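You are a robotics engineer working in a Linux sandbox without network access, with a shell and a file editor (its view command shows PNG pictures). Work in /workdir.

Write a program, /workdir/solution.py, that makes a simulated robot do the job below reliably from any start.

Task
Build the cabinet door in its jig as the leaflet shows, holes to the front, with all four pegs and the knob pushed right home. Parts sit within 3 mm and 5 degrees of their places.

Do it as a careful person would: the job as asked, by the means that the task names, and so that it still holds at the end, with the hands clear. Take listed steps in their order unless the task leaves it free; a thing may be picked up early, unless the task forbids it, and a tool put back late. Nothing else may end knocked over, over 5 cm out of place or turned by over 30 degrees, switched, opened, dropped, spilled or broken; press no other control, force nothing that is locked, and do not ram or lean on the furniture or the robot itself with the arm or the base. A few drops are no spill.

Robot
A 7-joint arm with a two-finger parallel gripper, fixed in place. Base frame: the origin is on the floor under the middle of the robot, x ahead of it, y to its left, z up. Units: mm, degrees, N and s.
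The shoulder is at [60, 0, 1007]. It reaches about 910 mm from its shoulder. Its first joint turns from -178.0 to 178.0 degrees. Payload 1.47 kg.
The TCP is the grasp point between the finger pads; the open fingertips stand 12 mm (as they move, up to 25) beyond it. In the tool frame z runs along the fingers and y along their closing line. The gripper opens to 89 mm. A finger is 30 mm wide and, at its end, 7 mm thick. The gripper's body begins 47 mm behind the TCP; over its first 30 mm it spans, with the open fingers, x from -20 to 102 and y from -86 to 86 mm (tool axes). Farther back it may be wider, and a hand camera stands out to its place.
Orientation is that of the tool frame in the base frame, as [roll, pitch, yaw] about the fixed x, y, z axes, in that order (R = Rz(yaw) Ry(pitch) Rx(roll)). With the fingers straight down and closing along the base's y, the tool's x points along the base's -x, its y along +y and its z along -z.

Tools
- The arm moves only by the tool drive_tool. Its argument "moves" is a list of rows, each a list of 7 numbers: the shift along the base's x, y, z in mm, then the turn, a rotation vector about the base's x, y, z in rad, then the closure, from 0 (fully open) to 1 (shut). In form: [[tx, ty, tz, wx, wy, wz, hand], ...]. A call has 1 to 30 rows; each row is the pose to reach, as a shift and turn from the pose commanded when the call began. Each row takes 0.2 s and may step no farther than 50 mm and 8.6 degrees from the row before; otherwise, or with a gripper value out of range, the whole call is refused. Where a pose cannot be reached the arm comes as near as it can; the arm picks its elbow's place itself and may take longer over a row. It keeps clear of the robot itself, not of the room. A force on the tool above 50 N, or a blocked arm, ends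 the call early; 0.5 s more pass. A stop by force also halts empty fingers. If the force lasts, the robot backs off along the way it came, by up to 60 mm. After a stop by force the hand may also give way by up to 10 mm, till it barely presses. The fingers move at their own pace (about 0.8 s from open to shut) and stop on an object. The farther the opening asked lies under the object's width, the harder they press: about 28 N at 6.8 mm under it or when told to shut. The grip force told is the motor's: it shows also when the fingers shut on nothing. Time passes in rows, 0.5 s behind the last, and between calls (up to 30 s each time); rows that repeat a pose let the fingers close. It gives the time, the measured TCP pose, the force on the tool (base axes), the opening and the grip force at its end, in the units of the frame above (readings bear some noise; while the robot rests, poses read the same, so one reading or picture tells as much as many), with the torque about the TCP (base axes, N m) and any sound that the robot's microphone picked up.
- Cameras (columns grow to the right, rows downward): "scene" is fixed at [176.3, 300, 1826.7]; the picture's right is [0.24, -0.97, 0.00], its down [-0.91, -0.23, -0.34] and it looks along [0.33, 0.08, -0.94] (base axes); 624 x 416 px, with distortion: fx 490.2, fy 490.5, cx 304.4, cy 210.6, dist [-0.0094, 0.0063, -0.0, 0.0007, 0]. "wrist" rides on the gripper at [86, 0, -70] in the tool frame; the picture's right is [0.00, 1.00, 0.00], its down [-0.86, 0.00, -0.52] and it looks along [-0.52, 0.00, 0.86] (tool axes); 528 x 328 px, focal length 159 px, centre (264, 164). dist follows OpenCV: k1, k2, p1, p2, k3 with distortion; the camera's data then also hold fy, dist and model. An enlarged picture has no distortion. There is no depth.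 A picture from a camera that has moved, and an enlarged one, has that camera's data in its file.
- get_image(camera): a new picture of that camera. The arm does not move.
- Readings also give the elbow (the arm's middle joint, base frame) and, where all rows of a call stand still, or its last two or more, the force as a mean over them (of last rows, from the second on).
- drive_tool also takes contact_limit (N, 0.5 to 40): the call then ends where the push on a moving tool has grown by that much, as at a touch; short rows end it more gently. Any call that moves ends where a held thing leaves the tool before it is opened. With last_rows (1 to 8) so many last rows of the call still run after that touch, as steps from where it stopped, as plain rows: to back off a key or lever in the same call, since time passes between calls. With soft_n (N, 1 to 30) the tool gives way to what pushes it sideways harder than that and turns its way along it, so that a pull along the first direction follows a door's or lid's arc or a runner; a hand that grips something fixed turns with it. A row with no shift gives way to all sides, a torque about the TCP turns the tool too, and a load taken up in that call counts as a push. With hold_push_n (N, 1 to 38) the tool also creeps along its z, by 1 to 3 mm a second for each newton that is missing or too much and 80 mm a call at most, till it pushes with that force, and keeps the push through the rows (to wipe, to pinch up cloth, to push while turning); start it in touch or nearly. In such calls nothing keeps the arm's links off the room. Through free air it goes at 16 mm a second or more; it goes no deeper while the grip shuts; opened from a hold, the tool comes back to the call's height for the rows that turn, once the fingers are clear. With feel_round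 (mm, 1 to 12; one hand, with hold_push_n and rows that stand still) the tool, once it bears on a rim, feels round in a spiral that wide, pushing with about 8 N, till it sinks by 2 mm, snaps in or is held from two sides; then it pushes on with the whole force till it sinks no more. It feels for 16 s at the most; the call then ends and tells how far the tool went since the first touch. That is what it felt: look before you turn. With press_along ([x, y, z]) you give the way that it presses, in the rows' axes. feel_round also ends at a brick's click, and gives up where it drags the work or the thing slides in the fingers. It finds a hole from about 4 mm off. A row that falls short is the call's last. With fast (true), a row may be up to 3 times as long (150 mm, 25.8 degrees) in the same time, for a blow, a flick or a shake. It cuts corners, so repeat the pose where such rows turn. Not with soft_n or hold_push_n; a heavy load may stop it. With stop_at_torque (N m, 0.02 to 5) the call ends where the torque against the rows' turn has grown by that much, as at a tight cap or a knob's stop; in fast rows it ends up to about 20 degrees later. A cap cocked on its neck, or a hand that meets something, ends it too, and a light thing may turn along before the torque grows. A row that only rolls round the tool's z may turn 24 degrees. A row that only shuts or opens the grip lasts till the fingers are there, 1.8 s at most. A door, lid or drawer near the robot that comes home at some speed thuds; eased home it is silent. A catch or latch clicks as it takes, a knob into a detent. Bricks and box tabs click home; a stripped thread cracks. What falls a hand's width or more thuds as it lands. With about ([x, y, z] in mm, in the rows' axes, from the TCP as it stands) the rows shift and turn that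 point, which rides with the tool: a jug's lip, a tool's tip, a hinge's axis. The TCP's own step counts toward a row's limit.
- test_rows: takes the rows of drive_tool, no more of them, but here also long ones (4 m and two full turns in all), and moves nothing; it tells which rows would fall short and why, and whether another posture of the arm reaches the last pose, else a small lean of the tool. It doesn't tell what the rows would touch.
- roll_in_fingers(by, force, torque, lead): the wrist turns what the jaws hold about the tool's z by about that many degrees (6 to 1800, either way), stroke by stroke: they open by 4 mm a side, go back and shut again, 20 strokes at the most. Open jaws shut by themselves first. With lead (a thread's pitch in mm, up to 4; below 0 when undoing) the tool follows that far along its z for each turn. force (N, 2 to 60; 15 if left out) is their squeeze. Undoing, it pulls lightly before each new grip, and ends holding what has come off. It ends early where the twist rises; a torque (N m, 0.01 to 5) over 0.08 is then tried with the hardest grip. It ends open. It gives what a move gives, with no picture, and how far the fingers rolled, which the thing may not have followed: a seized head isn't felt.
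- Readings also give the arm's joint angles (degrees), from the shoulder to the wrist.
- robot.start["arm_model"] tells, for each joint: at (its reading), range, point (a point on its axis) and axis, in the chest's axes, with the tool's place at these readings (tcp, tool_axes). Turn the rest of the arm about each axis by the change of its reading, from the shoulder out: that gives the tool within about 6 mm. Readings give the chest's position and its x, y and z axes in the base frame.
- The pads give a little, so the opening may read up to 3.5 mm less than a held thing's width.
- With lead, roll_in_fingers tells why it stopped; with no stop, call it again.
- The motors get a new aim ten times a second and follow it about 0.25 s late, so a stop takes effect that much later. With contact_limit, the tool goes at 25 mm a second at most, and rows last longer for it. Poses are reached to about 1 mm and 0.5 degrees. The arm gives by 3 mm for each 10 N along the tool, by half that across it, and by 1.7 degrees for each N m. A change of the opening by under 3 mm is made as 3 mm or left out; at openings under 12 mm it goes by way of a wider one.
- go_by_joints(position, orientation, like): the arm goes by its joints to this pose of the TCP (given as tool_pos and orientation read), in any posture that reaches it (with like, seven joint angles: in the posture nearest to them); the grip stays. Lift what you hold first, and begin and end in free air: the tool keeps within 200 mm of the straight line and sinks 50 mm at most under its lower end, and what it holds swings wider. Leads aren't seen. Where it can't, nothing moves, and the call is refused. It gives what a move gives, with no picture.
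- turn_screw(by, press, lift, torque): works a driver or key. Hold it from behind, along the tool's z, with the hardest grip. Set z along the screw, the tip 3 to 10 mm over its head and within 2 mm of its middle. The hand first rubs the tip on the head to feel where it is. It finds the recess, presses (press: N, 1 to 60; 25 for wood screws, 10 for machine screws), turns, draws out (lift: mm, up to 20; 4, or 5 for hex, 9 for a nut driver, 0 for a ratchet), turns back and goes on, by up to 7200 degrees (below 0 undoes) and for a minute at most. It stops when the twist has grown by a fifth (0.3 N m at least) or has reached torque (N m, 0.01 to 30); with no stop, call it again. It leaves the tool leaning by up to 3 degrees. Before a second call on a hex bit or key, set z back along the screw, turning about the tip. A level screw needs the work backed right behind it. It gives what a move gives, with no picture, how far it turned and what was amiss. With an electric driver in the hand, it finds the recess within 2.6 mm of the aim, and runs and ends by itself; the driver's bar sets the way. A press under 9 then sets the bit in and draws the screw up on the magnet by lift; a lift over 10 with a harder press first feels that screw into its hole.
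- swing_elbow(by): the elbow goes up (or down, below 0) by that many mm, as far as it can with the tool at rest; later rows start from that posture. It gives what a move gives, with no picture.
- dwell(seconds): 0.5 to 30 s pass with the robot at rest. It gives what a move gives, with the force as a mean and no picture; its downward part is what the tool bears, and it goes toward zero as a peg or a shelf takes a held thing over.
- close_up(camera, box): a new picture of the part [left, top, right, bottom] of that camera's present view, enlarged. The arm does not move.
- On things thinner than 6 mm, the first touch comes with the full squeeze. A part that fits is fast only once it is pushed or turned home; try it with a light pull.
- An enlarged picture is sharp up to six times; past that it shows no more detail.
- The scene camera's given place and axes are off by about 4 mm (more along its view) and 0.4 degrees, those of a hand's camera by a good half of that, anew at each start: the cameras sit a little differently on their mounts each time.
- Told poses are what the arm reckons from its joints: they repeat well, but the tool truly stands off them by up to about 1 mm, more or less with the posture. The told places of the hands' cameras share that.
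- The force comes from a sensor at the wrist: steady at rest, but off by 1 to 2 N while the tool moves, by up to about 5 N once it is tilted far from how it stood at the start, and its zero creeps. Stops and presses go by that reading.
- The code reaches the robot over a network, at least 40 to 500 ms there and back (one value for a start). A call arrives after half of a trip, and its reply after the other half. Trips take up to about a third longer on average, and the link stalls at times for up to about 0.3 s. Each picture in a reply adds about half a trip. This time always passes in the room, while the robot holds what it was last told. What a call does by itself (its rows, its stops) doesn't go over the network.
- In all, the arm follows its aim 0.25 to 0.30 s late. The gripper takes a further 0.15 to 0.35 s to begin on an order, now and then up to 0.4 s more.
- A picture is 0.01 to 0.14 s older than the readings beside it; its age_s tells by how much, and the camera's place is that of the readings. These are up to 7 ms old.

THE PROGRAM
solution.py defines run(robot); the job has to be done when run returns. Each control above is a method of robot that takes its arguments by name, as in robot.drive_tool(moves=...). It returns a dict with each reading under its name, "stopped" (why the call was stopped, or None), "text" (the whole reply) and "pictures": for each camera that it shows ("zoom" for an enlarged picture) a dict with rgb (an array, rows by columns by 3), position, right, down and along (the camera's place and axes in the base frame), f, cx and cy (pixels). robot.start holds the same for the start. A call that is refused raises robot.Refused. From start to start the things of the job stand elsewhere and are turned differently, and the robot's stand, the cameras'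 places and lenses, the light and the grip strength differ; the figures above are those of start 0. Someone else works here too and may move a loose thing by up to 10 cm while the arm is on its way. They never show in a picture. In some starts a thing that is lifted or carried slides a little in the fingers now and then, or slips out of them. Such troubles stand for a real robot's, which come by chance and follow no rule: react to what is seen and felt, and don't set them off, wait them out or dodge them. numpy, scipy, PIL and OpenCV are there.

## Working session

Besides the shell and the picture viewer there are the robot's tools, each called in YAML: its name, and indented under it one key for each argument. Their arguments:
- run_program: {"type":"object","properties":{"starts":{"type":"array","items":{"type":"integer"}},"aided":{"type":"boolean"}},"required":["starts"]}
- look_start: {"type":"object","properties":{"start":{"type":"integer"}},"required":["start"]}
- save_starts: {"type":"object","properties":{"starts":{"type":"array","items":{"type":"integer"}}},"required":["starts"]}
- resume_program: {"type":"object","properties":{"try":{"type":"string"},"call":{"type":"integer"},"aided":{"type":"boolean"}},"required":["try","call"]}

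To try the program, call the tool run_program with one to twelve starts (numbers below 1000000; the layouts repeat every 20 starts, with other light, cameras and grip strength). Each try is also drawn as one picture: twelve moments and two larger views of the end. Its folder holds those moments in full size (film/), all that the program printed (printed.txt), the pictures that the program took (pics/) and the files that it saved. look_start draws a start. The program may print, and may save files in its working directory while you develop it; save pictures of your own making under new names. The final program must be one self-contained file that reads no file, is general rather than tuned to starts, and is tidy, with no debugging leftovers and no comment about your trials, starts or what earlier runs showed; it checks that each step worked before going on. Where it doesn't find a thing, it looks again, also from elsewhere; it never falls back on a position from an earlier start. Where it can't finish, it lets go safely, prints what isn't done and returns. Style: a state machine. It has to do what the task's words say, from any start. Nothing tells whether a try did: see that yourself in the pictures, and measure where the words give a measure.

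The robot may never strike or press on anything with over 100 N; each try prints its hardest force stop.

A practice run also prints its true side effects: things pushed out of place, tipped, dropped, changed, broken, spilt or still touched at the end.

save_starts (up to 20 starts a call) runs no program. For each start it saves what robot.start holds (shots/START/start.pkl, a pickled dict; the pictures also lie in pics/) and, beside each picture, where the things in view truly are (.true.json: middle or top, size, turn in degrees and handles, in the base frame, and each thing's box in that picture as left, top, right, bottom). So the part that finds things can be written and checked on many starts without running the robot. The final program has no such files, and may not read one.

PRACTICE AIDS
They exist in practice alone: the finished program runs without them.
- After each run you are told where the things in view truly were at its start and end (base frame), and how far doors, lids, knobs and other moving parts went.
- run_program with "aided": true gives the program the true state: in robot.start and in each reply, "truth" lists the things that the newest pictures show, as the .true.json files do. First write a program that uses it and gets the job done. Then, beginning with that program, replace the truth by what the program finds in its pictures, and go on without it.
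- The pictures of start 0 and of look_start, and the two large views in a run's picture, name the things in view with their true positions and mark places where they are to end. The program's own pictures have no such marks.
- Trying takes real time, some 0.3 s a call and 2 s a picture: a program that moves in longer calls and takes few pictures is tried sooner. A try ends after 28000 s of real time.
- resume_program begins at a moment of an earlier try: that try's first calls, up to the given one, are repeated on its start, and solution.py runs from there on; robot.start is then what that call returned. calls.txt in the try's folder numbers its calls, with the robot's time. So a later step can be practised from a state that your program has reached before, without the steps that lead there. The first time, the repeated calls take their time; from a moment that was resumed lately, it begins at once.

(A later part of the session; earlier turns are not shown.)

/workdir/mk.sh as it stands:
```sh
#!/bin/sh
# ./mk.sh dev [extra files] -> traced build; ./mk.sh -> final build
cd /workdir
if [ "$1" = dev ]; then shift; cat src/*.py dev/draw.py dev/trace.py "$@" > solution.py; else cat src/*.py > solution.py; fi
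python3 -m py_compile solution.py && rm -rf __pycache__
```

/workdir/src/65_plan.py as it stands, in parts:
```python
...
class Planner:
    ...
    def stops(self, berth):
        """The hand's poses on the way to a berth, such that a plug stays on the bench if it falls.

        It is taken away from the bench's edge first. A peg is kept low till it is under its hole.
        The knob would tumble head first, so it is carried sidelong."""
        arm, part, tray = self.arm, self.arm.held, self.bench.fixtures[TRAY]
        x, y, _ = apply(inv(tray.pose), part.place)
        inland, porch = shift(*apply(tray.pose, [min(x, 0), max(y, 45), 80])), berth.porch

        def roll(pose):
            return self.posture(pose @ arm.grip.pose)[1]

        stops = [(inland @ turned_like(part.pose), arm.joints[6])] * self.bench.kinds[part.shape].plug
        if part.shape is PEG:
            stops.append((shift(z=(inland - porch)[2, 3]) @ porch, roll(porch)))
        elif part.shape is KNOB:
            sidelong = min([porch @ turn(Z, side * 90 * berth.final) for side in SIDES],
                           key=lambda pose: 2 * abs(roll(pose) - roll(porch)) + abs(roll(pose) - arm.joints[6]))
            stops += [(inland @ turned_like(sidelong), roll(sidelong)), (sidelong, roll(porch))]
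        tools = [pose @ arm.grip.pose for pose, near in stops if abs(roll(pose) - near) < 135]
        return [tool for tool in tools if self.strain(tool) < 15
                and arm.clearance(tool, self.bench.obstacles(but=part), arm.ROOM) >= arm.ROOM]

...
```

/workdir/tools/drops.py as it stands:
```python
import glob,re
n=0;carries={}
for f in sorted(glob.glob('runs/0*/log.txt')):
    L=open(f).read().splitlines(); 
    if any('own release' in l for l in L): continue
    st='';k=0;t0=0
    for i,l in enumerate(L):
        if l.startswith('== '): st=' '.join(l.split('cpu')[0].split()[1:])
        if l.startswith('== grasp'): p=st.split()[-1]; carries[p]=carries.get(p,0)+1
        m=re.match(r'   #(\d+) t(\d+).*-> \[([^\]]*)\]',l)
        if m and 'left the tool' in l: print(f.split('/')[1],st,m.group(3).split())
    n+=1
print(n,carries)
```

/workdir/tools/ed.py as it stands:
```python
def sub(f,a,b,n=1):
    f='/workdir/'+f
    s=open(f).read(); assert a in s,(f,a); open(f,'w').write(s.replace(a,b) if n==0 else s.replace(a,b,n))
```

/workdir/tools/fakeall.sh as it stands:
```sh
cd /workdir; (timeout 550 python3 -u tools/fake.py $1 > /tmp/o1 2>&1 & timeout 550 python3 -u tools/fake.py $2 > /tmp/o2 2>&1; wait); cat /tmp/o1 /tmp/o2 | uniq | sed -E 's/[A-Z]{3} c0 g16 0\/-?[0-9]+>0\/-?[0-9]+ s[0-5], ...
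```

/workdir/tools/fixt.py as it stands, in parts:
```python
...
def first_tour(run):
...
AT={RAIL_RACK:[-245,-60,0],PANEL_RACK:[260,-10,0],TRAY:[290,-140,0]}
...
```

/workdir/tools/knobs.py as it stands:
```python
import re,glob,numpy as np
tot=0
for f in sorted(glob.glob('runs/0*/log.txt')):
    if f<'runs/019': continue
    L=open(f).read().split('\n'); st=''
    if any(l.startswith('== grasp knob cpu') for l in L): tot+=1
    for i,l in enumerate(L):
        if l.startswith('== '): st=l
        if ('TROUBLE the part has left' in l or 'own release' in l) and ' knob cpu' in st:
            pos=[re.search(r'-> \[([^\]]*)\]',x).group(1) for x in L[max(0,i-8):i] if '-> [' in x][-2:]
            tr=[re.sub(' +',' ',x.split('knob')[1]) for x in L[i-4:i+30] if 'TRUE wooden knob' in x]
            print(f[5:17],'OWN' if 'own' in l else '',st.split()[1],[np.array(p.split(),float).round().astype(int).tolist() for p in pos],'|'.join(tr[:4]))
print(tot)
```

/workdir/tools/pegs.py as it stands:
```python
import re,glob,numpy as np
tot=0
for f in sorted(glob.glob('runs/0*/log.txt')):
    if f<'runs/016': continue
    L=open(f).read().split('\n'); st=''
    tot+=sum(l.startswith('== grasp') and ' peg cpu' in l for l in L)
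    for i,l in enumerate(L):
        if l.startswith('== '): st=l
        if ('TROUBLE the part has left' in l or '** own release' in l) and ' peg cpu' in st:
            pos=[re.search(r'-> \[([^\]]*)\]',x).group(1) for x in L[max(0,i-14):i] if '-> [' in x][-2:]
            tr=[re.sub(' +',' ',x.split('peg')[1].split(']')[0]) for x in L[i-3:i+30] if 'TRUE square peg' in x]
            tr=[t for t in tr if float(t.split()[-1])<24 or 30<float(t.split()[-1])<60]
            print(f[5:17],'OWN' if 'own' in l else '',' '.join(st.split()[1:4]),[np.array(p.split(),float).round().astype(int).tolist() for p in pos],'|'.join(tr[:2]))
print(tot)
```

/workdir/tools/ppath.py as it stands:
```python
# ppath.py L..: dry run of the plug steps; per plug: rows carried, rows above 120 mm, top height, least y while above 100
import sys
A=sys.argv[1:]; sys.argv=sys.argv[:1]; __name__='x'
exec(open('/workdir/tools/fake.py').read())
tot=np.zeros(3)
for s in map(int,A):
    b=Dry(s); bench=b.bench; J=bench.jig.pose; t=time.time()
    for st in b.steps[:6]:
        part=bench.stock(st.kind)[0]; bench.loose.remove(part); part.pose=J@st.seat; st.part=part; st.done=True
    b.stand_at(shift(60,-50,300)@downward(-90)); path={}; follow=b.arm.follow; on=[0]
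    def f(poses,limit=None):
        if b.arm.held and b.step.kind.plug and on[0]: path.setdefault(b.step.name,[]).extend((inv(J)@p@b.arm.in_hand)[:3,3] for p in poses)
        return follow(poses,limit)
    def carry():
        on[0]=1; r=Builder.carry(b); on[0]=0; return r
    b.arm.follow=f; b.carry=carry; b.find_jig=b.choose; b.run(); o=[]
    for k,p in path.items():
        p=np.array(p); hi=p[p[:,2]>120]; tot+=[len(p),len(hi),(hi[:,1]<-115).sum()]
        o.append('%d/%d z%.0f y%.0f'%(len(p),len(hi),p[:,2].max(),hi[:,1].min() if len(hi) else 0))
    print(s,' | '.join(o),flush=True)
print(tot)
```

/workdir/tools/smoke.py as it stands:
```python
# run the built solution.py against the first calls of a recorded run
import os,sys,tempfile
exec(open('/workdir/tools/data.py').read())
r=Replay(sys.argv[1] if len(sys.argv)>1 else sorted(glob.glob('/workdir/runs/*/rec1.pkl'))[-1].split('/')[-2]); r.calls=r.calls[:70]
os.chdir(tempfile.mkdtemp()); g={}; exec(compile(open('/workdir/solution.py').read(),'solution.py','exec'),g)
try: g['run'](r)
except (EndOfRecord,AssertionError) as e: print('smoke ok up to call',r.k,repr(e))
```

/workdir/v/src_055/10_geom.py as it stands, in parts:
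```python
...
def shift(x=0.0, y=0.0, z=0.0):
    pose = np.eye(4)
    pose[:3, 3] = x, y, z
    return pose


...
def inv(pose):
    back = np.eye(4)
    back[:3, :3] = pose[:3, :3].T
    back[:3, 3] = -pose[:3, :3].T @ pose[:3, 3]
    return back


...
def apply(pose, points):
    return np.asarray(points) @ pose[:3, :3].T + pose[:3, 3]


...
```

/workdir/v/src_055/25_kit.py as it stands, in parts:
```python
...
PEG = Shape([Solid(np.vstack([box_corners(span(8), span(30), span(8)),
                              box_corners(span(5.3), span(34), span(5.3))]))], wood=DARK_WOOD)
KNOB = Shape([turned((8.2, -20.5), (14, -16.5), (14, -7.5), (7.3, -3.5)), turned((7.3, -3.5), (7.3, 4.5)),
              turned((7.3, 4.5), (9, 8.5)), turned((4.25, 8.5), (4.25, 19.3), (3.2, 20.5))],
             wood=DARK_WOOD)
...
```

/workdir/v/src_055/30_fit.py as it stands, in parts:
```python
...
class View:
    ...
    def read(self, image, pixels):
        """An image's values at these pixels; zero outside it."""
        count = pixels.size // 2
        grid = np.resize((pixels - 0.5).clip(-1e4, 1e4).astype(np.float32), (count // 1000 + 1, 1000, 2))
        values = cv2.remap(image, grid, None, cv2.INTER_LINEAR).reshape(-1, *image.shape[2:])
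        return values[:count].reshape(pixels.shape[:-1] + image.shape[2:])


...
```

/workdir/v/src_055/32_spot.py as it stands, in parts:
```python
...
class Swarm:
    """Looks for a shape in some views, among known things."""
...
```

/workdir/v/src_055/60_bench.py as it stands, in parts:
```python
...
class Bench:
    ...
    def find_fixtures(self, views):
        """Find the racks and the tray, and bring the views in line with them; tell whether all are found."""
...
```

```bash
cd /workdir && python3 - <<'E'
exec(open('tools/ed.py').read())
sub('src/65_plan.py','''        if part.shape is PEG:
            stops.append((shift(z=(inland - porch)[2, 3]) @ porch, roll(porch)))
        elif part.shape is KNOB:''','''        if part.shape is PEG and berth.final:
            stops.append((shift(z=(inland - porch)[2, 3]) @ porch @ shift(y=-18), roll(porch)))
        if part.shape is KNOB:''')
E
export OMP_NUM_THREADS=1; (python3 tools/ppath.py 0 1 2 3 4 5 6 7 8 9 > /tmp/a & python3 tools/ppath.py 10 11 12 13 14 15 16 17 18 19 > /tmp/b; wait); cat /tmp/a /tmp/b
```

```text
0 60/0 z105 y0 | 11/0 z95 y0 | 62/3 z210 y-92 | 9/3 z210 y-92 | 43/28 z222 y-99
1 62/0 z105 y0 | 11/0 z95 y0 | 62/3 z210 y-95 | 10/3 z210 y-92 | 79/30 z222 y-110
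2 60/0 z105 y0 | 10/0 z95 y0 | 63/3 z210 y-91 | 13/3 z210 y-91 | 72/31 z222 y-110
3 61/0 z105 y0 | 8/0 z95 y0 | 61/3 z210 y-91 | 11/3 z210 y-92 | 47/30 z247 y-141
4 60/0 z105 y0 | 8/0 z86 y0 | 59/3 z210 y-92 | 9/3 z210 y-92 | 34/24 z222 y-87
5 60/0 z105 y0 | 10/0 z86 y0 | 61/3 z210 y-91 | 10/3 z210 y-91 | 44/22 z247 y-93
6 60/0 z105 y0 | 10/0 z86 y0 | 62/3 z210 y-91 | 9/3 z210 y-91 | 30/19 z222 y-92
7 61/0 z105 y0 | 10/0 z95 y0 | 61/3 z210 y-91 | 11/3 z210 y-92 | 34/22 z247 y-93
8 61/0 z105 y0 | 9/0 z86 y0 | 61/3 z210 y-91 | 9/3 z210 y-91 | 47/25 z247 y-94
9 60/0 z105 y0 | 9/0 z86 y0 | 61/3 z210 y-91 | 12/3 z210 y-91 | 41/19 z222 y-92
[1888.  310.    8.]
10 59/0 z105 y0 | 8/0 z95 y0 | 62/3 z210 y-91 | 12/3 z210 y-91 | 30/22 z247 y-93
11 61/0 z105 y0 | 9/0 z95 y0 | 62/3 z210 y-91 | 11/3 z210 y-92 | 32/20 z222 y-92
12 17/0 z105 y0 | 10/0 z95 y0 | 13/7 z210 y-91 | 13/3 z210 y-92 | 28/21 z247 y-101
13 62/0 z105 y0 | 9/0 z86 y0 | 62/3 z210 y-92 | 13/3 z210 y-92 | 38/22 z247 y-93
14 17/0 z105 y0 | 9/0 z95 y0 | 14/8 z210 y-91 | 11/3 z210 y-92 | 87/47 z247 y-120
15 61/0 z105 y0 | 11/0 z95 y0 | 60/3 z210 y-91 | 10/3 z210 y-91 | 45/24 z247 y-95
16 60/0 z105 y0 | 9/0 z95 y0 | 62/3 z210 y-92 | 11/3 z210 y-92 | 77/49 z222 y-114
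17 60/0 z105 y0 | 10/0 z95 y0 | 63/3 z210 y-92 | 12/3 z210 y-92 | 71/24 z272 y-117
18 61/0 z105 y0 | 11/0 z95 y0 | 61/3 z210 y-92 | 11/3 z210 y-92 | 38/23 z247 y-102
19 60/0 z105 y0 | 10/0 z95 y0 | 62/3 z210 y-91 | 10/3 z210 y-92 | 41/22 z247 y-93
[1736.  343.    3.]
```

```bash
cd /workdir && export OMP_NUM_THREADS=1; time sh tools/fakeall.sh "0 1 2 3 4 5 6 7 8 9" "10 11 12 13 14 15 16 17 18 19" | cut -c1-260
```

```text
0 54s rows 1234 y-166 END c27 g16 18/180^>18/180^ s0,0 | PAN c9 g16 16/-180^>16/-180^ s0,0 | PAN c4 g16 8/0^>8/0^ s0,0 | KNO c8 g16 60/0^>30/90v s8,2
1 23s rows 1343 y-170 PAN c3 g16 0/180>0/-180 s0,0 | KNO c40 g16 18/123v>63/90^ PERCH s0,5 | KNO c13 g16 18/90^>0/-90 s0,0
2 23s rows 1344 y-148 PAN c3 g16 0/180>0/-180 s0,0 | KNO c15 g16 72/116^>9/0v PERCH s5,0 | KNO c4 g16 0/0>18/90v s0,0
3 20s rows 1254 y-151 PAN c3 g16 0/180>0/-180 s0,0 | KNO c8 g16 60/30^>30/90v s1,0
4 18s rows 1265 y-162 PAN c2 g16 8/0^>8/0^ s2,0 | KNO c8 g16 60/30^>30/90v s1,0
5 15s rows 1256 y-160 PAN c3 g16 0/180>0/-180 s0,0 | KNO c4 g16 0/94>18/90v s0,0
6 15s rows 1238 y-170 PAN c3 g16 0/180>0/-180 s0,0 | PEG c16 g5 25/82v>25/90v s2,0 | KNO c34 g10 14/-74>18/90v s0,0
7 15s rows 1216 y-140 PAN c3 g16 0/180>0/-180 s0,0 | KNO c4 g16 0/-16>18/90v s0,0
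8 20s rows 1250 y-162 PAN c3 g16 0/180>0/-180 s0,0 | KNO c13 g16 45/-59^>45/90v s0,1
9 15s rows 1251 y-155 PAN c3 g16 0/180>0/-180 s0,0 | KNO c4 g16 0/92>18/90v s0,0
10 15s rows 1226 y-163 HIN c13 g16 0/-180>0/-180 s0,0 | PAN c2 g16 8/-180^>8/-180^ s0,0 | KNO c4 g16 0/7>18/90v s0,0
11 15s rows 1262 y-168 PAN c3 g16 0/180>0/-180 s0,0 | KNO c4 g16 0/13>18/90v s0,0
12 27s rows 1044 y-183 PAN c9 g16 32/0v>32/0v s0,0 | PAN c20 g24 24/7^>24/0^ TIP s0,0 | PEG c9 g16 25/90v>25/90v s0,10 | KNO c13 g16 18/-8^>0/-90 s0,0
13 14s rows 1237 y-184 PAN c3 g16 0/180>0/-180 s0,0 | KNO c4 g16 0/-57>18/90v s0,0
14 36s rows 1183 y-150 PAN c9 g16 32/0v>32/0v s0,0 | PAN c20 g24 24/7^>24/0^ TIP s0,0 | PEG c15 g16 25/90v>25/90v s0,10 | KNO c20 g5 29/-24>0/0 PERCH s5,0 | KNO c4 g16 0/180>18/90v s0,0
15 19s rows 1266 y-174 PAN c3 g16 0/180>0/-180 s0,0 | KNO c13 g16 45/-59^>45/90v s1,1
16 62s rows 1330 y-186 END c27 g16 18/180^>18/180^ s0,0 | PAN c9 g16 16/-180^>16/-180^ s0,0 | PAN c4 g16 8/0^>8/0^ s0,0 | KNO c40 g5 0/-40>0/0 PERCH s0,0 | KNO c10 g16 9/-180^>9/90v s0,6
17 50s rows 1296 y-160 END c27 g16 18/180^>18/180^ s0,0 | PAN c9 g16 16/-180^>16/-180^ s0,0 | PAN c4 g16 8/0^>8/0^ s0,0 | KNO c30 g10 9/-103^>9/90v s0,9
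18 16s rows 1274 y-180 PAN c3 g16 0/180>0/-180 s0,0 | KNO c10 g16 9/-136^>9/90v s0,11
19 15s rows 1233 y-185 PAN c3 g16 0/180>0/-180 s0,0 | KNO c4 g16 0/76>18/90v s0,0
real	4m31.053s
user	8m2.688s
sys	0m0.254s
```

```bash
cd /workdir; awk 'length>120' src/*.py; ./mk.sh dev && OMP_NUM_THREADS=1 timeout 550 python3 tools/smoke.py 028_start148 2>&1 | tail -2
```

```text
smoke ok up to call 70 EndOfRecord()
```

run_program:
  starts: [100,436,117,141,427,304,431,459,462]
  aided: true

```text
start 100: the program ran to its end; ended at 1105 s after 529 calls; force stops 0; side effects: none; picture: runs/058_start100/film.png
truly, at the start (base frame, mm): hinge stile middle [404.0, 416.0, 762.0], turned -43.0 degrees; knob stile middle [344.0, 390.0, 762.0], turned -48.0 degrees; end rail middle [212.0, 559.0, 829.0], turned -45.0 degrees; middle rail middle [269.0, 615.0, 829.0], turned -45.0 degrees; end rail middle [325.0, 672.0, 829.0], turned 135.0 degrees; door panel middle [636.0, 269.0, 808.0], turned -45.0 degrees; door panel middle [686.0, 318.0, 808.0], turned -45.0 degrees; square peg middle [527.0, 244.0, 766.0], turned -45.0 degrees; square peg middle [550.0, 215.0, 766.0], turned -43.0 degrees; square peg middle [583.0, 187.0, 766.0], turned -45.0 degrees; square peg middle [607.0, 159.0, 766.0], turned -42.0 degrees; wooden knob middle [649.0, 122.0, 772.0], turned -45.0 degrees
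truly, at the end (base frame, mm): hinge stile middle [484.0, 485.0, 802.0], turned -45.0 degrees; knob stile middle [483.0, 485.0, 957.0], turned -45.0 degrees; end rail middle [393.0, 575.0, 880.0], turned -45.0 degrees; middle rail middle [484.0, 485.0, 880.0], turned -45.0 degrees; end rail middle [574.0, 395.0, 880.0], turned 135.0 degrees; door panel middle [438.0, 530.0, 879.0], turned -45.0 degrees; door panel middle [528.0, 440.0, 879.0], turned -45.0 degrees; square peg middle [566.0, 387.0, 810.0], turned -45.0 degrees; square peg middle [566.0, 388.0, 950.0], turned -45.0 degrees; square peg middle [385.0, 568.0, 950.0], turned -45.0 degrees; square peg middle [386.0, 567.0, 810.0], turned -45.0 degrees; wooden knob middle [520.0, 423.0, 961.0], turned 48.0 degrees
look_around: the racks were not found
carry: the part has left the fingers
The door is built.

start 436: the program ran to its end; ended at 907 s after 490 calls; force stops 0; side effects: none; picture: runs/058_start436/film.png
truly, at the start (base frame, mm): hinge stile middle [414.0, 409.0, 762.0], turned -48.0 degrees; knob stile middle [339.0, 367.0, 762.0], turned -47.0 degrees; end rail middle [212.0, 559.0, 829.0], turned -45.0 degrees; middle rail middle [269.0, 615.0, 829.0], turned -45.0 degrees; end rail middle [325.0, 672.0, 829.0], turned 135.0 degrees; door panel middle [636.0, 269.0, 808.0], turned -45.0 degrees; door panel middle [686.0, 318.0, 808.0], turned -45.0 degrees; square peg middle [519.0, 246.0, 766.0], turned -48.0 degrees; square peg middle [543.0, 225.0, 766.0], turned -46.0 degrees; square peg middle [576.0, 194.0, 766.0], turned -41.0 degrees; square peg middle [612.0, 159.0, 766.0], turned -45.0 degrees; wooden knob middle [683.0, 85.0, 751.0], turned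 -176.0 degrees
truly, at the end (base frame, mm): hinge stile middle [483.0, 485.0, 802.0], turned -45.0 degrees; knob stile middle [484.0, 485.0, 957.0], turned -45.0 degrees; end rail middle [393.0, 575.0, 880.0], turned -45.0 degrees; middle rail middle [484.0, 485.0, 880.0], turned -45.0 degrees; end rail middle [574.0, 394.0, 880.0], turned 135.0 degrees; door panel middle [438.0, 530.0, 879.0], turned -45.0 degrees; door panel middle [529.0, 439.0, 879.0], turned -45.0 degrees; square peg middle [386.0, 567.0, 810.0], turned -45.0 degrees; square peg middle [566.0, 387.0, 810.0], turned -45.0 degrees; square peg middle [385.0, 568.0, 950.0], turned -45.0 degrees; square peg middle [567.0, 387.0, 950.0], turned -128.0 degrees; wooden knob middle [520.0, 423.0, 961.0], turned -45.0 degrees
carry: the part has left the fingers
The door is built.

start 117: the program ran to its end; ended at 785 s after 452 calls; force stops 0; side effects: none; picture: runs/058_start117/film.png
truly, at the start (base frame, mm): hinge stile middle [412.0, 447.0, 762.0], turned -50.0 degrees; knob stile middle [387.0, 373.0, 762.0], turned -52.0 degrees; end rail middle [212.0, 559.0, 829.0], turned -45.0 degrees; middle rail middle [269.0, 615.0, 829.0], turned -45.0 degrees; end rail middle [325.0, 672.0, 829.0], turned 135.0 degrees; door panel middle [636.0, 269.0, 808.0], turned -45.0 degrees; door panel middle [686.0, 318.0, 808.0], turned -45.0 degrees; square peg middle [530.0, 240.0, 766.0], turned -54.0 degrees; square peg middle [555.0, 216.0, 766.0], turned -45.0 degrees; square peg middle [583.0, 187.0, 766.0], turned -45.0 degrees; square peg middle [610.0, 160.0, 766.0], turned -60.0 degrees; wooden knob middle [660.0, 82.0, 751.0], turned -2.0 degrees
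truly, at the end (base frame, mm): hinge stile middle [484.0, 484.0, 802.0], turned -45.0 degrees; knob stile middle [483.0, 484.0, 957.0], turned -45.0 degrees; end rail middle [394.0, 574.0, 880.0], turned -45.0 degrees; middle rail middle [484.0, 484.0, 880.0], turned -45.0 degrees; end rail middle [574.0, 394.0, 880.0], turned 135.0 degrees; door panel middle [439.0, 529.0, 879.0], turned -45.0 degrees; door panel middle [528.0, 439.0, 879.0], turned -45.0 degrees; square peg middle [567.0, 386.0, 810.0], turned -45.0 degrees; square peg middle [386.0, 567.0, 950.0], turned -45.0 degrees; square peg middle [386.0, 567.0, 810.0], turned -45.0 degrees; square peg middle [566.0, 387.0, 950.0], turned -45.0 degrees; wooden knob middle [520.0, 422.0, 961.0], turned 135.0 degrees
carry: the part has left the fingers
The door is built.

start 141: the program ran to its end; ended at 1118 s after 606 calls; force stops 0; side effects: none; picture: runs/058_start141/film.png
truly, at the start (base frame, mm): hinge stile middle [439.0, 243.0, 762.0], turned -46.0 degrees; knob stile middle [407.0, 179.0, 762.0], turned -46.0 degrees; end rail middle [247.0, 382.0, 829.0], turned -45.0 degrees; middle rail middle [304.0, 438.0, 829.0], turned -45.0 degrees; end rail middle [361.0, 495.0, 829.0], turned 135.0 degrees; door panel middle [672.0, 92.0, 808.0], turned -45.0 degrees; door panel middle [721.0, 141.0, 808.0], turned -45.0 degrees; square peg middle [561.0, 69.0, 766.0], turned -40.0 degrees; square peg middle [590.0, 39.0, 766.0], turned -45.0 degrees; square peg middle [619.0, 11.0, 766.0], turned -45.0 degrees; square peg middle [647.0, -18.0, 766.0], turned -45.0 degrees; wooden knob middle [738.0, -82.0, 760.0], turned -42.0 degrees
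truly, at the end (base frame, mm): hinge stile middle [519.0, 308.0, 802.0], turned -45.0 degrees; knob stile middle [520.0, 308.0, 957.0], turned -45.0 degrees; end rail middle [429.0, 398.0, 880.0], turned -45.0 degrees; middle rail middle [520.0, 307.0, 880.0], turned -45.0 degrees; end rail middle [610.0, 217.0, 880.0], turned 135.0 degrees; door panel middle [473.0, 353.0, 879.0], turned -45.0 degrees; door panel middle [565.0, 262.0, 879.0], turned 135.0 degrees; square peg middle [603.0, 210.0, 950.0], turned -45.0 degrees; square peg middle [421.0, 390.0, 810.0], turned -45.0 degrees; square peg middle [422.0, 391.0, 950.0], turned -45.0 degrees; square peg middle [602.0, 210.0, 810.0], turned -45.0 degrees; wooden knob middle [556.0, 245.0, 961.0], turned -45.0 degrees
carry: the part has left the fingers
carry: the part has left the fingers
The door is built.

start 427: the program ran to its end; ended at 1090 s after 501 calls; force stops 0; side effects: none; picture: runs/058_start427/film.png
truly, at the start (base frame, mm): hinge stile middle [414.0, 295.0, 762.0], turned -43.0 degrees; knob stile middle [356.0, 277.0, 762.0], turned -42.0 degrees; end rail middle [177.0, 453.0, 829.0], turned -45.0 degrees; middle rail middle [233.0, 509.0, 829.0], turned -45.0 degrees; end rail middle [290.0, 566.0, 829.0], turned 135.0 degrees; door panel middle [601.0, 163.0, 808.0], turned -45.0 degrees; door panel middle [650.0, 212.0, 808.0], turned -45.0 degrees; square peg middle [501.0, 129.0, 766.0], turned -41.0 degrees; square peg middle [521.0, 108.0, 766.0], turned -41.0 degrees; square peg middle [548.0, 81.0, 766.0], turned -45.0 degrees; square peg middle [576.0, 53.0, 766.0], turned -45.0 degrees; wooden knob middle [680.0, -44.0, 751.0], turned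 29.0 degrees
truly, at the end (base frame, mm): hinge stile middle [449.0, 378.0, 802.0], turned -45.0 degrees; knob stile middle [449.0, 378.0, 957.0], turned -45.0 degrees; end rail middle [359.0, 468.0, 880.0], turned -45.0 degrees; middle rail middle [449.0, 378.0, 880.0], turned -45.0 degrees; end rail middle [539.0, 288.0, 880.0], turned 135.0 degrees; door panel middle [404.0, 423.0, 879.0], turned -45.0 degrees; door panel middle [495.0, 332.0, 879.0], turned -45.0 degrees; square peg middle [532.0, 281.0, 950.0], turned -45.0 degrees; square peg middle [351.0, 461.0, 950.0], turned -44.0 degrees; square peg middle [532.0, 280.0, 810.0], turned -45.0 degrees; square peg middle [351.0, 461.0, 810.0], turned -45.0 degrees; wooden knob middle [485.0, 316.0, 961.0], turned 135.0 degrees
carry: the hinge stile is not seen in the fingers
carry: the part has left the fingers
The door is built.

start 304: the program ran to its end; ended at 917 s after 556 calls; force stops 0; side effects: none; picture: runs/058_start304/film.png
truly, at the start (base frame, mm): hinge stile middle [505.0, 274.0, 762.0], turned -40.0 degrees; knob stile middle [440.0, 229.0, 762.0], turned -44.0 degrees; end rail middle [283.0, 417.0, 829.0], turned -45.0 degrees; middle rail middle [339.0, 474.0, 829.0], turned -45.0 degrees; end rail middle [396.0, 530.0, 829.0], turned 135.0 degrees; door panel middle [707.0, 127.0, 808.0], turned -45.0 degrees; door panel middle [757.0, 177.0, 808.0], turned -45.0 degrees; square peg middle [604.0, 103.0, 766.0], turned -47.0 degrees; square peg middle [634.0, 72.0, 766.0], turned -46.0 degrees; square peg middle [659.0, 43.0, 766.0], turned -48.0 degrees; square peg middle [681.0, 12.0, 766.0], turned -44.0 degrees; wooden knob middle [720.0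, -20.0, 772.0], turned -45.0 degrees
truly, at the end (base frame, mm): hinge stile middle [555.0, 342.0, 802.0], turned -45.0 degrees; knob stile middle [556.0, 342.0, 957.0], turned -45.0 degrees; end rail middle [465.0, 432.0, 880.0], turned -45.0 degrees; middle rail middle [556.0, 342.0, 880.0], turned -45.0 degrees; end rail middle [646.0, 252.0, 880.0], turned 135.0 degrees; door panel middle [510.0, 388.0, 879.0], turned -45.0 degrees; door panel middle [601.0, 297.0, 879.0], turned -45.0 degrees; square peg middle [638.0, 245.0, 810.0], turned -45.0 degrees; square peg middle [457.0, 425.0, 810.0], turned -45.0 degrees; square peg middle [639.0, 244.0, 950.0], turned 50.0 degrees; square peg middle [458.0, 425.0, 950.0], turned -45.0 degrees; wooden knob middle [593.0, 280.0, 961.0], turned 135.0 degrees
carry: the part has left the fingers
carry: the part has left the fingers
grasp: the upper right peg does not come up in the fingers as it should
The door is built.

start 431: the program ran to its end; ended at 844 s after 474 calls; force stops 0; side effects: none; picture: runs/058_start431/film.png
truly, at the start (base frame, mm): hinge stile middle [375.0, 238.0, 762.0], turned -45.0 degrees; knob stile middle [305.0, 213.0, 762.0], turned -43.0 degrees; end rail middle [177.0, 382.0, 829.0], turned -45.0 degrees; middle rail middle [233.0, 438.0, 829.0], turned -45.0 degrees; end rail middle [290.0, 495.0, 829.0], turned 135.0 degrees; door panel middle [601.0, 92.0, 808.0], turned -45.0 degrees; door panel middle [651.0, 141.0, 808.0], turned -45.0 degrees; square peg middle [491.0, 67.0, 766.0], turned -45.0 degrees; square peg middle [518.0, 43.0, 766.0], turned -54.0 degrees; square peg middle [556.0, 4.0, 766.0], turned -55.0 degrees; square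 peg middle [576.0, -18.0, 766.0], turned -45.0 degrees; wooden knob middle [664.0, -106.0, 751.0], turned 59.0 degrees
truly, at the end (base frame, mm): hinge stile middle [449.0, 307.0, 802.0], turned -45.0 degrees; knob stile middle [449.0, 307.0, 957.0], turned -45.0 degrees; end rail middle [359.0, 398.0, 880.0], turned -45.0 degrees; middle rail middle [449.0, 307.0, 880.0], turned -45.0 degrees; end rail middle [539.0, 217.0, 880.0], turned 135.0 degrees; door panel middle [404.0, 352.0, 879.0], turned -45.0 degrees; door panel middle [494.0, 262.0, 879.0], turned -45.0 degrees; square peg middle [531.0, 210.0, 810.0], turned -45.0 degrees; square peg middle [532.0, 210.0, 950.0], turned -45.0 degrees; square peg middle [351.0, 390.0, 950.0], turned -45.0 degrees; square peg middle [351.0, 390.0, 810.0], turned -45.0 degrees; wooden knob middle [486.0, 245.0, 961.0], turned -45.0 degrees
carry: the part has left the fingers
The door is built.

start 459: the program ran to its end; ended at 963 s after 568 calls; force stops 0; side effects: none; picture: runs/058_start459/film.png
truly, at the start (base frame, mm): hinge stile middle [398.0, 295.0, 762.0], turned -41.0 degrees; knob stile middle [308.0, 257.0, 762.0], turned -49.0 degrees; end rail middle [177.0, 453.0, 829.0], turned -45.0 degrees; middle rail middle [233.0, 509.0, 829.0], turned -45.0 degrees; end rail middle [290.0, 566.0, 829.0], turned 135.0 degrees; door panel middle [601.0, 163.0, 808.0], turned -45.0 degrees; door panel middle [650.0, 212.0, 808.0], turned -45.0 degrees; square peg middle [496.0, 138.0, 766.0], turned -46.0 degrees; square peg middle [515.0, 113.0, 766.0], turned -49.0 degrees; square peg middle [550.0, 83.0, 766.0], turned -49.0 degrees; square peg middle [576.0, 53.0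, 766.0], turned -45.0 degrees; wooden knob middle [671.0, -24.0, 751.0], turned 121.0 degrees
truly, at the end (base frame, mm): hinge stile middle [449.0, 378.0, 802.0], turned -45.0 degrees; knob stile middle [449.0, 378.0, 957.0], turned -45.0 degrees; end rail middle [359.0, 468.0, 880.0], turned -45.0 degrees; middle rail middle [449.0, 378.0, 880.0], turned 135.0 degrees; end rail middle [540.0, 287.0, 880.0], turned 135.0 degrees; door panel middle [403.0, 423.0, 879.0], turned -45.0 degrees; door panel middle [494.0, 332.0, 879.0], turned -45.0 degrees; square peg middle [352.0, 460.0, 950.0], turned 136.0 degrees; square peg middle [532.0, 280.0, 810.0], turned -45.0 degrees; square peg middle [533.0, 280.0, 950.0], turned 135.0 degrees; square peg middle [351.0, 460.0, 810.0], turned -45.0 degrees; wooden knob middle [486.0, 315.0, 961.0], turned -50.0 degrees
carry: the part has left the fingers
carry: the part has left the fingers
carry: the part has left the fingers
The door is built.

start 462: the program ran to its end; ended at 701 s after 439 calls; force stops 0; side effects: none; picture: runs/058_start462/film.png
truly, at the start (base frame, mm): hinge stile middle [379.0, 268.0, 762.0], turned -47.0 degrees; knob stile middle [296.0, 252.0, 762.0], turned -46.0 degrees; end rail middle [141.0, 417.0, 829.0], turned -45.0 degrees; middle rail middle [198.0, 474.0, 829.0], turned -45.0 degrees; end rail middle [254.0, 530.0, 829.0], turned 135.0 degrees; door panel middle [566.0, 127.0, 808.0], turned -45.0 degrees; door panel middle [615.0, 177.0, 808.0], turned -45.0 degrees; square peg middle [462.0, 100.0, 766.0], turned -52.0 degrees; square peg middle [489.0, 69.0, 766.0], turned -40.0 degrees; square peg middle [517.0, 37.0, 766.0], turned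 -40.0 degrees; square peg middle [541.0, 23.0, 766.0], turned -47.0 degrees; wooden knob middle [614.0, -63.0, 760.0], turned -64.0 degrees
truly, at the end (base frame, mm): hinge stile middle [413.0, 343.0, 802.0], turned -45.0 degrees; knob stile middle [413.0, 343.0, 957.0], turned -45.0 degrees; end rail middle [323.0, 433.0, 880.0], turned -45.0 degrees; middle rail middle [413.0, 343.0, 880.0], turned -45.0 degrees; end rail middle [503.0, 253.0, 880.0], turned 135.0 degrees; door panel middle [368.0, 388.0, 879.0], turned -45.0 degrees; door panel middle [458.0, 297.0, 879.0], turned -45.0 degrees; square peg middle [316.0, 425.0, 950.0], turned -45.0 degrees; square peg middle [496.0, 245.0, 810.0], turned -45.0 degrees; square peg middle [316.0, 425.0, 810.0], turned -45.0 degrees; square peg middle [496.0, 245.0, 950.0], turned -45.0 degrees; wooden knob middle [450.0, 281.0, 961.0], turned -45.0 degrees
The door is built.
```

```bash
cd /workdir; python3 tools/pegs.py | grep ^058; python3 tools/knobs.py | grep ^058 | cut -c1-230; python3 tools/drops.py | grep ^058; for r in 058_start*; do :; done; grep -B8 -A3 "not seen in the fingers" runs/058_start427/log.txt | sed 's/  */ /g' | cut -c1-200; cat tools/fixt.py
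```

```text
058_start100  carry lower left [[112, -122, 102], [1, -123, 110]]  [ 22. -91.2 4. 
058_start304  carry lower left [[8, -123, 109], [-103, -126, 116]]  [-106.4 -152.6 4. 
058_start304  carry lower left [[285, -120, 97], [141, -123, 105]]  [136.2 -94.4 4. | [136.2 -94.4 4. 
058_start436  carry upper left [[290, -120, 96], [145, -121, 104]]  [155.1 -95.9 5. | [155.8 -96.6 4. 
058_start459  carry upper left [[-128, -128, 98], [-128, -109, 229]]  [-133. -109.3 4. 
058_start459  carry upper left [[136, -120, 106], [91, -122, 109]]  [ 110.9 -100.9 4. | [-133. -110.7 4. 
058_start117  carry [[267, -95, 131], [267, -96, 105]]  [291.3 -95.1 105. ] y-56 t73| [169. -98.7 16. ] y-98 t94| [156.3 -98.8 11. ] y-60 t73| [157. -98.1 11. ] y-62 t73
058_start141  carry [[290, -102, 91], [124, -115, 103]]  [289.5 -95.6 78. ] y175 t99| [178.5 -56.6 11. ] y58 t72| [178.5 -56.6 11. ] y58 t73| [177.8 -57.3 11. ] y60 t73
058_start100 carry lower left peg ['1.4', '-123.', '110.1']
058_start117 carry knob ['267.2', '-95.5', '105.1']
058_start141 carry right panel ['74.8', '-49.7', '333.4']
058_start141 carry knob ['123.9', '-115.1', '103.4']
058_start304 carry lower left peg ['-102.6', '-126.2', '116.1']
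058_start304 carry lower left peg ['141.3', '-122.9', '105.2']
058_start427 carry hinge stile ['-0.1', '-49.8', '121.6']
058_start431 carry knob stile ['-33.8', '-163.7', '99.1']
058_start436 carry upper left peg ['145.1', '-120.9', '104.3']
058_start459 carry middle rail ['-0.2', '-50.1', '223.4']
058_start459 carry upper left peg ['-127.5', '-108.7', '228.7']
058_start459 carry upper left peg ['91.', '-121.6', '108.6']
 #35 t108 drive n1 [ 0. 0. 25.] r0 -> [ 34.4 -84.8 91.9] F [ 0 0 -2] gap 18.8 sq28 
 TRUE hinge stile [ 34.2 -85. 82. ] y2 t90
 #36 t110 drive n2 [-34.6 34.8 26.6] r2 -> [ -0.4 -49.7 118.9] F [1 0 0] gap 15.6 sq1 
 TRUE hinge stile [ -3.2 -98.5 18. ] y5 t170
 TRUE knob stile [ 5.3 -142.3 22. ] y6 t90
 TRUE hinge stile [ -3.2 -101.3 9. ] y2 t180
 TRUE knob stile [ 6. -143. 22.] y6 t90
 M003 sight 0.26 HINGE_STILE at [ 6.7 -49.9 100.1] d [ 7.2 -0.1 -9.4] [ 0.1 -35.7 0.2] ERR [10. 48.6 82.1] host [-0.4 0.1 -0.4 0. 0. 0. ] proud 38.0
!! TROUBLE the hinge stile is not seen in the fingers
== recover hinge stile cpu 45 
== carry hinge stile cpu 45 
 #39 t114 drive n2 [ 0. 0. 25.] r0 -> [ -0.1 -49.8 121.6] F [0 0 0] gap 0.0 sq23 stopped in row 1: the held thing left the tool; the commanded pose is now the measured one 
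# fixt.py RUN... : find the fixtures in the first tour, against their true places
import sys; A_=sys.argv[1:]; main=__name__=='__main__'; __name__='x'
exec(open('/workdir/tools/stock.py').read())
def first_tour(run):
    f=f'/workdir/data/first_{run}.pkl'
    if not os.path.exists(f):
        n=0
        for l in open(f'/workdir/runs/{run}/log.txt'):
            if m:=re.match(r'   #(\d+)',l): n=int(m[1])
            if l.startswith('== look_around'): a=n
            if ' stock ' in l: mounts=[np.array(eval(x)) for x in re.findall(r'array\((\[.*?\])\)',l)]; break
        g=open(f'/workdir/runs/{run}/rec0.pkl','rb'); R=[pickle.load(g) for _ in range(n+5)]
        m=[t for c in R[1:30] for t in c[2].get('truth') or [] if t['name']=='middle rail'][0]; Y_=turn(Z,round(m['yaw']/45)*45)
        J=shift(*(np.array(m['centre'])-apply(Y_,[-245,-60,89])))@Y_; pics=[]; truth={}
        for k,(c,args,r) in enumerate(R[1:]):
            if c!='close_up': last=r
            elif k>=a:
                pics.append((args['camera'],r['pictures']['zoom'],last['tool_pos'],last['orientation'],last['finger_gap']))
                for t in r.get('truth') or []:
                    if t['name'] in TN: truth[(t['name'],*np.round(np.array(t['centre'])/4))]=t
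        pickle.dump(dict(J=J,grey=pics[0][1],pics=pics,step='hinge stile',mounts=mounts,truth=list(truth.values())),open(f,'wb'))
    d=pickle.load(open(f,'rb')); M=Mount(False); M.pose=nudge(d['mounts'][0]); View(d['grey'],M).learn_grey(); own={}; views=[]
    for cam,p,pos,ori,gap in d['pics']:
        T=shift(*pos); T[:3,:3]=Rotation.from_euler('xyz',ori,degrees=True).as_matrix()
        if cam=='wrist': views.append(View(p,own.setdefault(tuple(pos),copy.copy(M)),hand_at(T,gap)))
    return Bench(Thing(JIG,d['J']),STEPS),views
STEPS=leaflet()
AT={RAIL_RACK:[-245,-60,0],PANEL_RACK:[260,-10,0],TRAY:[290,-140,0]}
if main:
    for run in A_:
        b,views=first_tour(run); b.find_fixtures(views)
        e=[apply(inv(b.jig.pose),b.fixtures[s].place)-AT[s] if s in b.fixtures else np.full(3,99.) for s in AT]
        print(run,'ok' if np.abs(e).max()<2.5 else np.round(e,1).ravel(),flush=True)
```

```bash
cd /workdir && export OMP_NUM_THREADS=1; cat src/32_spot.py; cat > /tmp/fx.py <<'E'
import sys; R_=sys.argv[1:]; __name__='x'
exec(open('/workdir/tools/fixt.py').read())
ex=Swarm.examine
def examine(self,pose,level,**k):
    r,t=ex(self,pose,level,**k); LOG.append((self.shape,r,t)); return r,t
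Swarm.examine=examine
for run in R_:
  for rep in range(3):
    LOG=[]; b,views=first_tour(run); b.find_fixtures(views); o=[]
    for s in AT:
        r,t=max([(r,t) for sh,r,t in LOG if sh is s][-10:],key=first); o.append('%.2f %s'%(r,(apply(inv(b.jig.pose),t.place)-AT[s]).round().astype(int)))
    print(run,' | '.join(o),flush=True)
E
python3 /tmp/fx.py 056_start429 058_start100
```

```text
# ---------------------------------------------------------------------------
# Searching: where a shape lies, by a swarm of guesses that climb to what the views show
# ---------------------------------------------------------------------------

BEARINGS = 12
LEEWAYS = (4, 2, 1)     # pixels by which an edge may be missed, from the first guesses to the last
CHANCE = np.random.default_rng(0)


def patch(pose, x, y):
    """A level area on which things may lie."""
    return Thing(Shape([box(x, y, [-300, 0])]), pose)


def resting(shape, pose):
    """The pose raised or lowered till the shape lies on the plane z = 0."""
    return shift(z=-apply(pose, shape.corners)[:, 2].min()) @ pose


def on_bench(pose):
    """The level pose on the bench's top that is nearest to a pose."""
    return shift(*pose[:2, 3], BENCH_TOP) @ turn(Z, heading(pose[:3, 0]))


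def nudges(shifts, turns):
    poses = np.tile(np.eye(4), (len(turns), 1, 1))
    poses[:, :3, 3], poses[:, :3, :3] = shifts, Rotation.from_rotvec(turns, degrees=True).as_matrix()
    return poses


@functools.lru_cache(maxsize=36)
def edge_maps(view, leeway):
    """For each of some bearings: how clear, in percent, an edge of that bearing runs within `leeway` pixels."""
    slopes = np.stack(np.gradient(view.image, axis=(1, 0)), axis=-1)
    xx, xy, yy = (cv2.GaussianBlur(np.sum(slopes[..., a] * slopes[..., b], axis=2), (0, 0), 0.8)
                  for a, b in ((0, 0), (0, 1), (1, 1)))
    contrast = np.sqrt(np.hypot(xx - yy, 2 * xy)) / view.grain
    clear = np.clip(np.log(contrast / 2.5 + 1e-6) / 1.5, 0, 1) * (contrast >= 1.1 * cv2.blur(contrast, (5, 5)))
    twice = np.arctan2(-2 * xy, yy - xx)
    disc = cv2.getStructuringElement(cv2.MORPH_ELLIPSE, (2 * leeway + 1,) * 2)
    maps = [clear * np.cos(twice - 2 * np.pi * k / BEARINGS).clip(0) ** 4 for k in range(BEARINGS)]
    return np.uint8([100 * cv2.GaussianBlur(cv2.dilate(one, disc), (0, 0), 0.9 * leeway) + 0.5 for one in maps])


class Evidence:
    """A view, made ready to be asked about many points at once."""

    def __init__(self, view, wood, things):
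        self.view, self.likeness = view, view.likeness(wood)
        cells = np.stack(np.meshgrid(*(np.arange(1.5, size + 2, 3) for size in view.size)), axis=-1)
        rays = np.dstack([(cells - view.centre) / view.focal, np.ones(cells.shape[:2])]).reshape(-1, 3)
        ends = apply(view.pose, 2000 * rays)
        depths = 2000 * np.min([thing.entry(view.pose[:3, 3], ends) for thing in [*things, view.hand]], axis=0)
        depths = np.kron(depths.reshape(cells.shape[:2]), np.ones((3, 3)))
        self.depths = np.pad(depths[3:view.size[1] - 3, 3:view.size[0] - 3], 3) * (1 - view.veil)

    def locate(self, points):
        """The cells of points (x, y, z first, in the camera's axes), and whether no known thing hides them."""
        depths = np.maximum(points[2], 1)
        cells = tuple((points[k] / depths * self.view.focal[k] + self.view.centre[k])
                      .clip(0, self.view.size[k] - 1).astype(int) for k in (1, 0))
        return cells, depths < self.depths[cells]


class Swarm:
    """Looks for a shape in some views, among known things."""

    def __init__(self, views, shape, things):
        self.views, self.shape, self.things = views, shape, things
        self.evidence = [Evidence(view, shape.wood, things) for view in views]
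        odds = np.cumsum(shape.lengths ** 0.6 * np.minimum(1, 8 * shape.lengths / shape.radius) * shape.crease)
        edge = np.searchsorted(odds, np.linspace(0.005, 0.995, 80) * odds[-1])
        self.marks, self.ways = spread_along(shape.edges, np.bincount(edge, minlength=len(odds)))
        self.sides = shape.sides[edge]
        inner = (self.marks - 2.5 * unit(self.sides.sum(axis=1)))[self.sides.any(axis=(1, 2))]
        self.inner = np.vstack([inner[::2], inner[1::6] / 2])

    def colour(self, poses, points):
        """For each pose: how well the points suit the wood, and the share of them that is in sight."""
        like = seen = 0
        for evidence in self.evidence:
            cells, shown = evidence.locate(self._local(evidence, poses, points, 1))
            like, seen = like + evidence.likeness[cells] * shown, seen + shown
        unseen = 0.02 * len(points) * (len(self.views) - 0.9)
        return np.array([(like.sum(axis=1) / (seen.sum(axis=1) + unseen)) ** 2, np.mean(seen > 0, axis=1)])

    def outline(self, poses, leeway):
        """For each pose: the share of the shape's edges that are found."""
        found = seen = 0
        for evidence in self.evidence:
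            eyes = np.einsum('nij,ni->nj', poses[:, :3, :3], evidence.view.pose[:3, 3] - poses[:, :3, 3])
            facing = [eyes @ side.T >= np.sum(side * self.marks, axis=1) for side in self.sides.transpose(1, 0, 2)]
            points, ways = (self._local(evidence, poses, *some) for some in ((self.marks, 1), (self.ways, 0)))
            cells, shown = evidence.locate(points * (1 - 3 / np.maximum(points[2], 5)))
            shown &= facing[0] | facing[1]
            runs = ways[:2] * points[2] - points[:2] * ways[2]
            bearings = np.round(np.arctan2(runs[1], runs[0]) * BEARINGS / np.pi).astype(int) % BEARINGS
            found += np.sum(edge_maps(evidence.view, leeway)[(bearings, *cells)] * shown, axis=1, dtype=float)
            seen += shown.sum(axis=1)
        return found / 100 / (seen + 3 * len(self.evidence))

    @staticmethod
    def _local(evidence, poses, points, weight):
        relative = np.float32(inv(evidence.view.pose) @ poses)[:, :3].transpose(1, 0, 2)
        return relative @ np.float32(np.column_stack([points, np.full(len(points), weight)]).T)

    def rate(self, poses, leeway):
        return self.colour(poses, self.inner).prod(axis=0) * (0.05 * leeway + self.outline(poses, leeway))

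    def scatter(self, rests, area, height=0.0):
        """Guesses on an area in these rests; with a height, also guesses above it and in any attitude."""
        count = 30000
        rests = np.array([resting(self.shape, rest) for rest in rests])
        which = CHANCE.integers(len(rests), size=10 * count)
        places = CHANCE.uniform(area.shape.low, area.shape.high, (len(which), 3))
        places[:, 2] = rests[which, 2, 3] + CHANCE.exponential(height, len(which)) * (CHANCE.random(len(which)) < 0.7)
        places = apply(area.pose, places)
        odds = np.concatenate([self.colour(nudges(some, 0 * some), np.zeros((1, 3)))[0] ** 3 + 1e-9
                               for some in np.array_split(places, 10)])
        chosen = CHANCE.choice(len(places), count, p=odds / odds.sum())
        tumbles = CHANCE.normal(size=(count, 3)) * CHANCE.choice([0, 20, 90], (count, 1)) * bool(height)
        yaws = nudges(-rests[which[chosen], :3, 3], np.outer(CHANCE.uniform(0, 360, count), Z))
        return nudges(places[chosen], tumbles) @ yaws @ rests[which[chosen]]

    def _distinct(self, poses, scores, count, distance):
        """The best poses that put the shape's corners so far apart."""
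        moments = np.einsum('nij,j,nkj->nik', poses[:, :3, :3], self.shape.high - self.shape.low, poses[:, :3, :3])
        middle = (self.shape.corners.mean(axis=0) + self.inner.mean(axis=0)) / 2
        traits = np.hstack([poses[:, :3, 3] + poses[:, :3, :3] @ middle, moments.reshape(-1, 9) / 3])
        kept, order = [], np.argsort(-scores)
        while len(order) and len(kept) < count:
            kept.append(order[0])
            order = order[np.linalg.norm(traits[order] - traits[order[0]], axis=1) > distance]
        return poses[kept]

    def climb(self, poses, free, normal=Z):
        """The best poses near these guesses, the best first; unless `free`, they move only in a plane."""
        odds = np.concatenate([self.colour(some, self.inner).prod(axis=0) for some in np.array_split(poses, 10)])
        poses = poses[np.argsort(-odds)[:3000]]
        scores = self.rate(poses, LEEWAYS[0])
        for leeway, count in zip(LEEWAYS, (80, 36, 16)):
            stride = leeway * np.sqrt(self.shape.radius) / 7
            poses = self._distinct(poses, scores, count, 3 + 1.5 * stride)
            for _ in range(14):
                steps = stride * CHANCE.normal(size=(len(poses), 12, 6)) * CHANCE.random((len(poses), 12, 6)) ** 2
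                steps[:, 0] = 0
                steps[..., 3:] /= self.shape.levers
                steps = np.einsum('nij,nksj->nksi', poses[:, :3, :3], steps.reshape(len(poses), 12, 2, 3))
                bound = steps[:, 8 * free:]
                bound[:] = bound * [[1], [0]] - bound @ np.outer(normal, normal)
                brood = np.repeat(poses, 12, axis=0)
                moves = nudges(*steps.reshape(-1, 2, 3).transpose(1, 0, 2))
                brood[:, :3, :3], brood[:, :3, 3] = moves[:, :3, :3] @ brood[:, :3, :3], (brood + moves)[:, :3, 3]
                scores = self.rate(brood, leeway).reshape(-1, 12)
                poses, scores = brood[12 * np.arange(len(poses)) + scores.argmax(axis=1)], scores.max(axis=1)
        return list(self._distinct(poses, scores, 10, 5))

    def examine(self, pose, level, play=2.5):
        """Measure the shape near a pose, at which it may be known to lie level; return (rating, thing)."""
        thing = Thing(self.shape, pose)
        unsure = doubt(2, 2 / self.shape.levers)
        if level:
            unsure = doubt([play, play, 0.7], np.array([50, 50, 200]) / self.shape.radius, inv(turned_like(pose)))
        support = measure(self.views, [thing], self.things, {thing: unsure}, 5).support
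        overlap = thing.clearance(self.things, 0)
        sunk = min(Thing(self.shape, shift(z=-drop) @ thing.pose).clearance(self.things, 0) for drop in (6, 12))
        borne = overlap > -3 and sunk < overlap - 0.5
        return borne * support * self.colour(thing.pose[None], self.inner)[0, 0], thing


056_start429 0.35 [-1  0 -1] | 0.37 [-2  1  1] | 0.35 [0 1 0]
056_start429 0.35 [-1 -1  0] | 0.37 [-2  1  1] | 0.35 [0 1 0]
056_start429 0.36 [-1  0 -1] | 0.37 [-2  1  1] | 0.35 [0 1 0]
058_start100 0.36 [-1  1  1] | 0.49 [0 1 0] | 0.46 [0 0 0]
058_start100 0.36 [-1  1  1] | 0.49 [0 1 0] | 0.46 [0 0 0]
058_start100 0.36 [-1  1  1] | 0.49 [0 1 0] | 0.46 [0 0 0]
```

```bash
cd /workdir && export OMP_NUM_THREADS=1; python3 - <<'E'
exec(open('tools/ed.py').read())
sub('tools/fixt.py',"        n=0\n","        n=a=end=0\n")
sub('tools/fixt.py',"if l.startswith('== look_around'): a=n","if l.startswith('== look_around'): a=a or n\n            if 'racks were not' in l: end=end or n")
sub('tools/fixt.py',"        g=open(","        n=end or n; g=open(")
E
rm data/first_056_start429.pkl data/first_058_start100.pkl; python3 /tmp/fx.py 056_start429 058_start100; sed -n '/== look_around/,/racks were/p' runs/058_start100/log.txt | grep -v TRUE | head -12 | cut -c1-150
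```

```text
056_start429 0.41 [-1 -1 -1] | 0.39 [ 0  3 -1] | 0.39 [ 3  2 -2]
056_start429 0.41 [-1 -1 -1] | 0.39 [ 0  3 -1] | 0.39 [ 3  2 -2]
056_start429 0.41 [-1 -1 -1] | 0.39 [ 0  3 -1] | 0.38 [ 3  2 -2]
058_start100 0.11 [-8  1 -1] | 0.46 [1 0 0] | 0.42 [0 0 0]
058_start100 0.11 [-8  1 -1] | 0.46 [1 0 0] | 0.42 [0 0 0]
058_start100 0.11 [-8  1 -1] | 0.46 [1 0 0] | 0.42 [0 0 0]
== look_around hinge stile cpu 2 
   #13 t25 drive n14 [ 100.9 -122.   140.1] r93  -> [  40.5 -120.2  309.6] F [0 0 0] gap 88.8 sq0  
   #17 t29 drive n5 [-40.1 115.1  10.1] r25  -> [  1.1  -4.8 320.5] F [1 0 0] gap 88.8 sq0  
   #20 t36 drive n19 [-120.4 -225.1  -65.2] r131  -> [-120.2 -230.7  255.2] F [1 0 0] gap 88.8 sq0  
   #23 t42 drive n19 [201.8  41.8  -7.5] r131  -> [  81.7 -188.   247.5] F [0 0 0] gap 88.8 sq0  
   #24 t47 drive n19 [218.2 -41.6   7.4] r131  -> [ 300.  -230.   254.4] F [0 0 0] gap 88.8 sq0  
!! TROUBLE the racks were not found
== look_around hinge stile cpu 15 
   #27 t66 drive n18 [-618.3  147.9   25.2] r45  -> [-317.6  -81.9  280.2] F [1 0 0] gap 88.8 sq0  
   #30 t73 drive n22 [228.1  67.7  39.9] r150  -> [-90.  -14.3 319.8] F [1 0 0] gap 88.8 sq0  
   #33 t78 drive n13 [270.1 -18.    0.1] r90  -> [179.1 -31.8 319.6] F [0 0 0] gap 88.8 sq0  
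   #36 t83 drive n9 [-119.8 -117.8  -29.9] r60  -> [  59.9 -149.9  290. ] F [0 0 0] gap 88.8 sq0  
```

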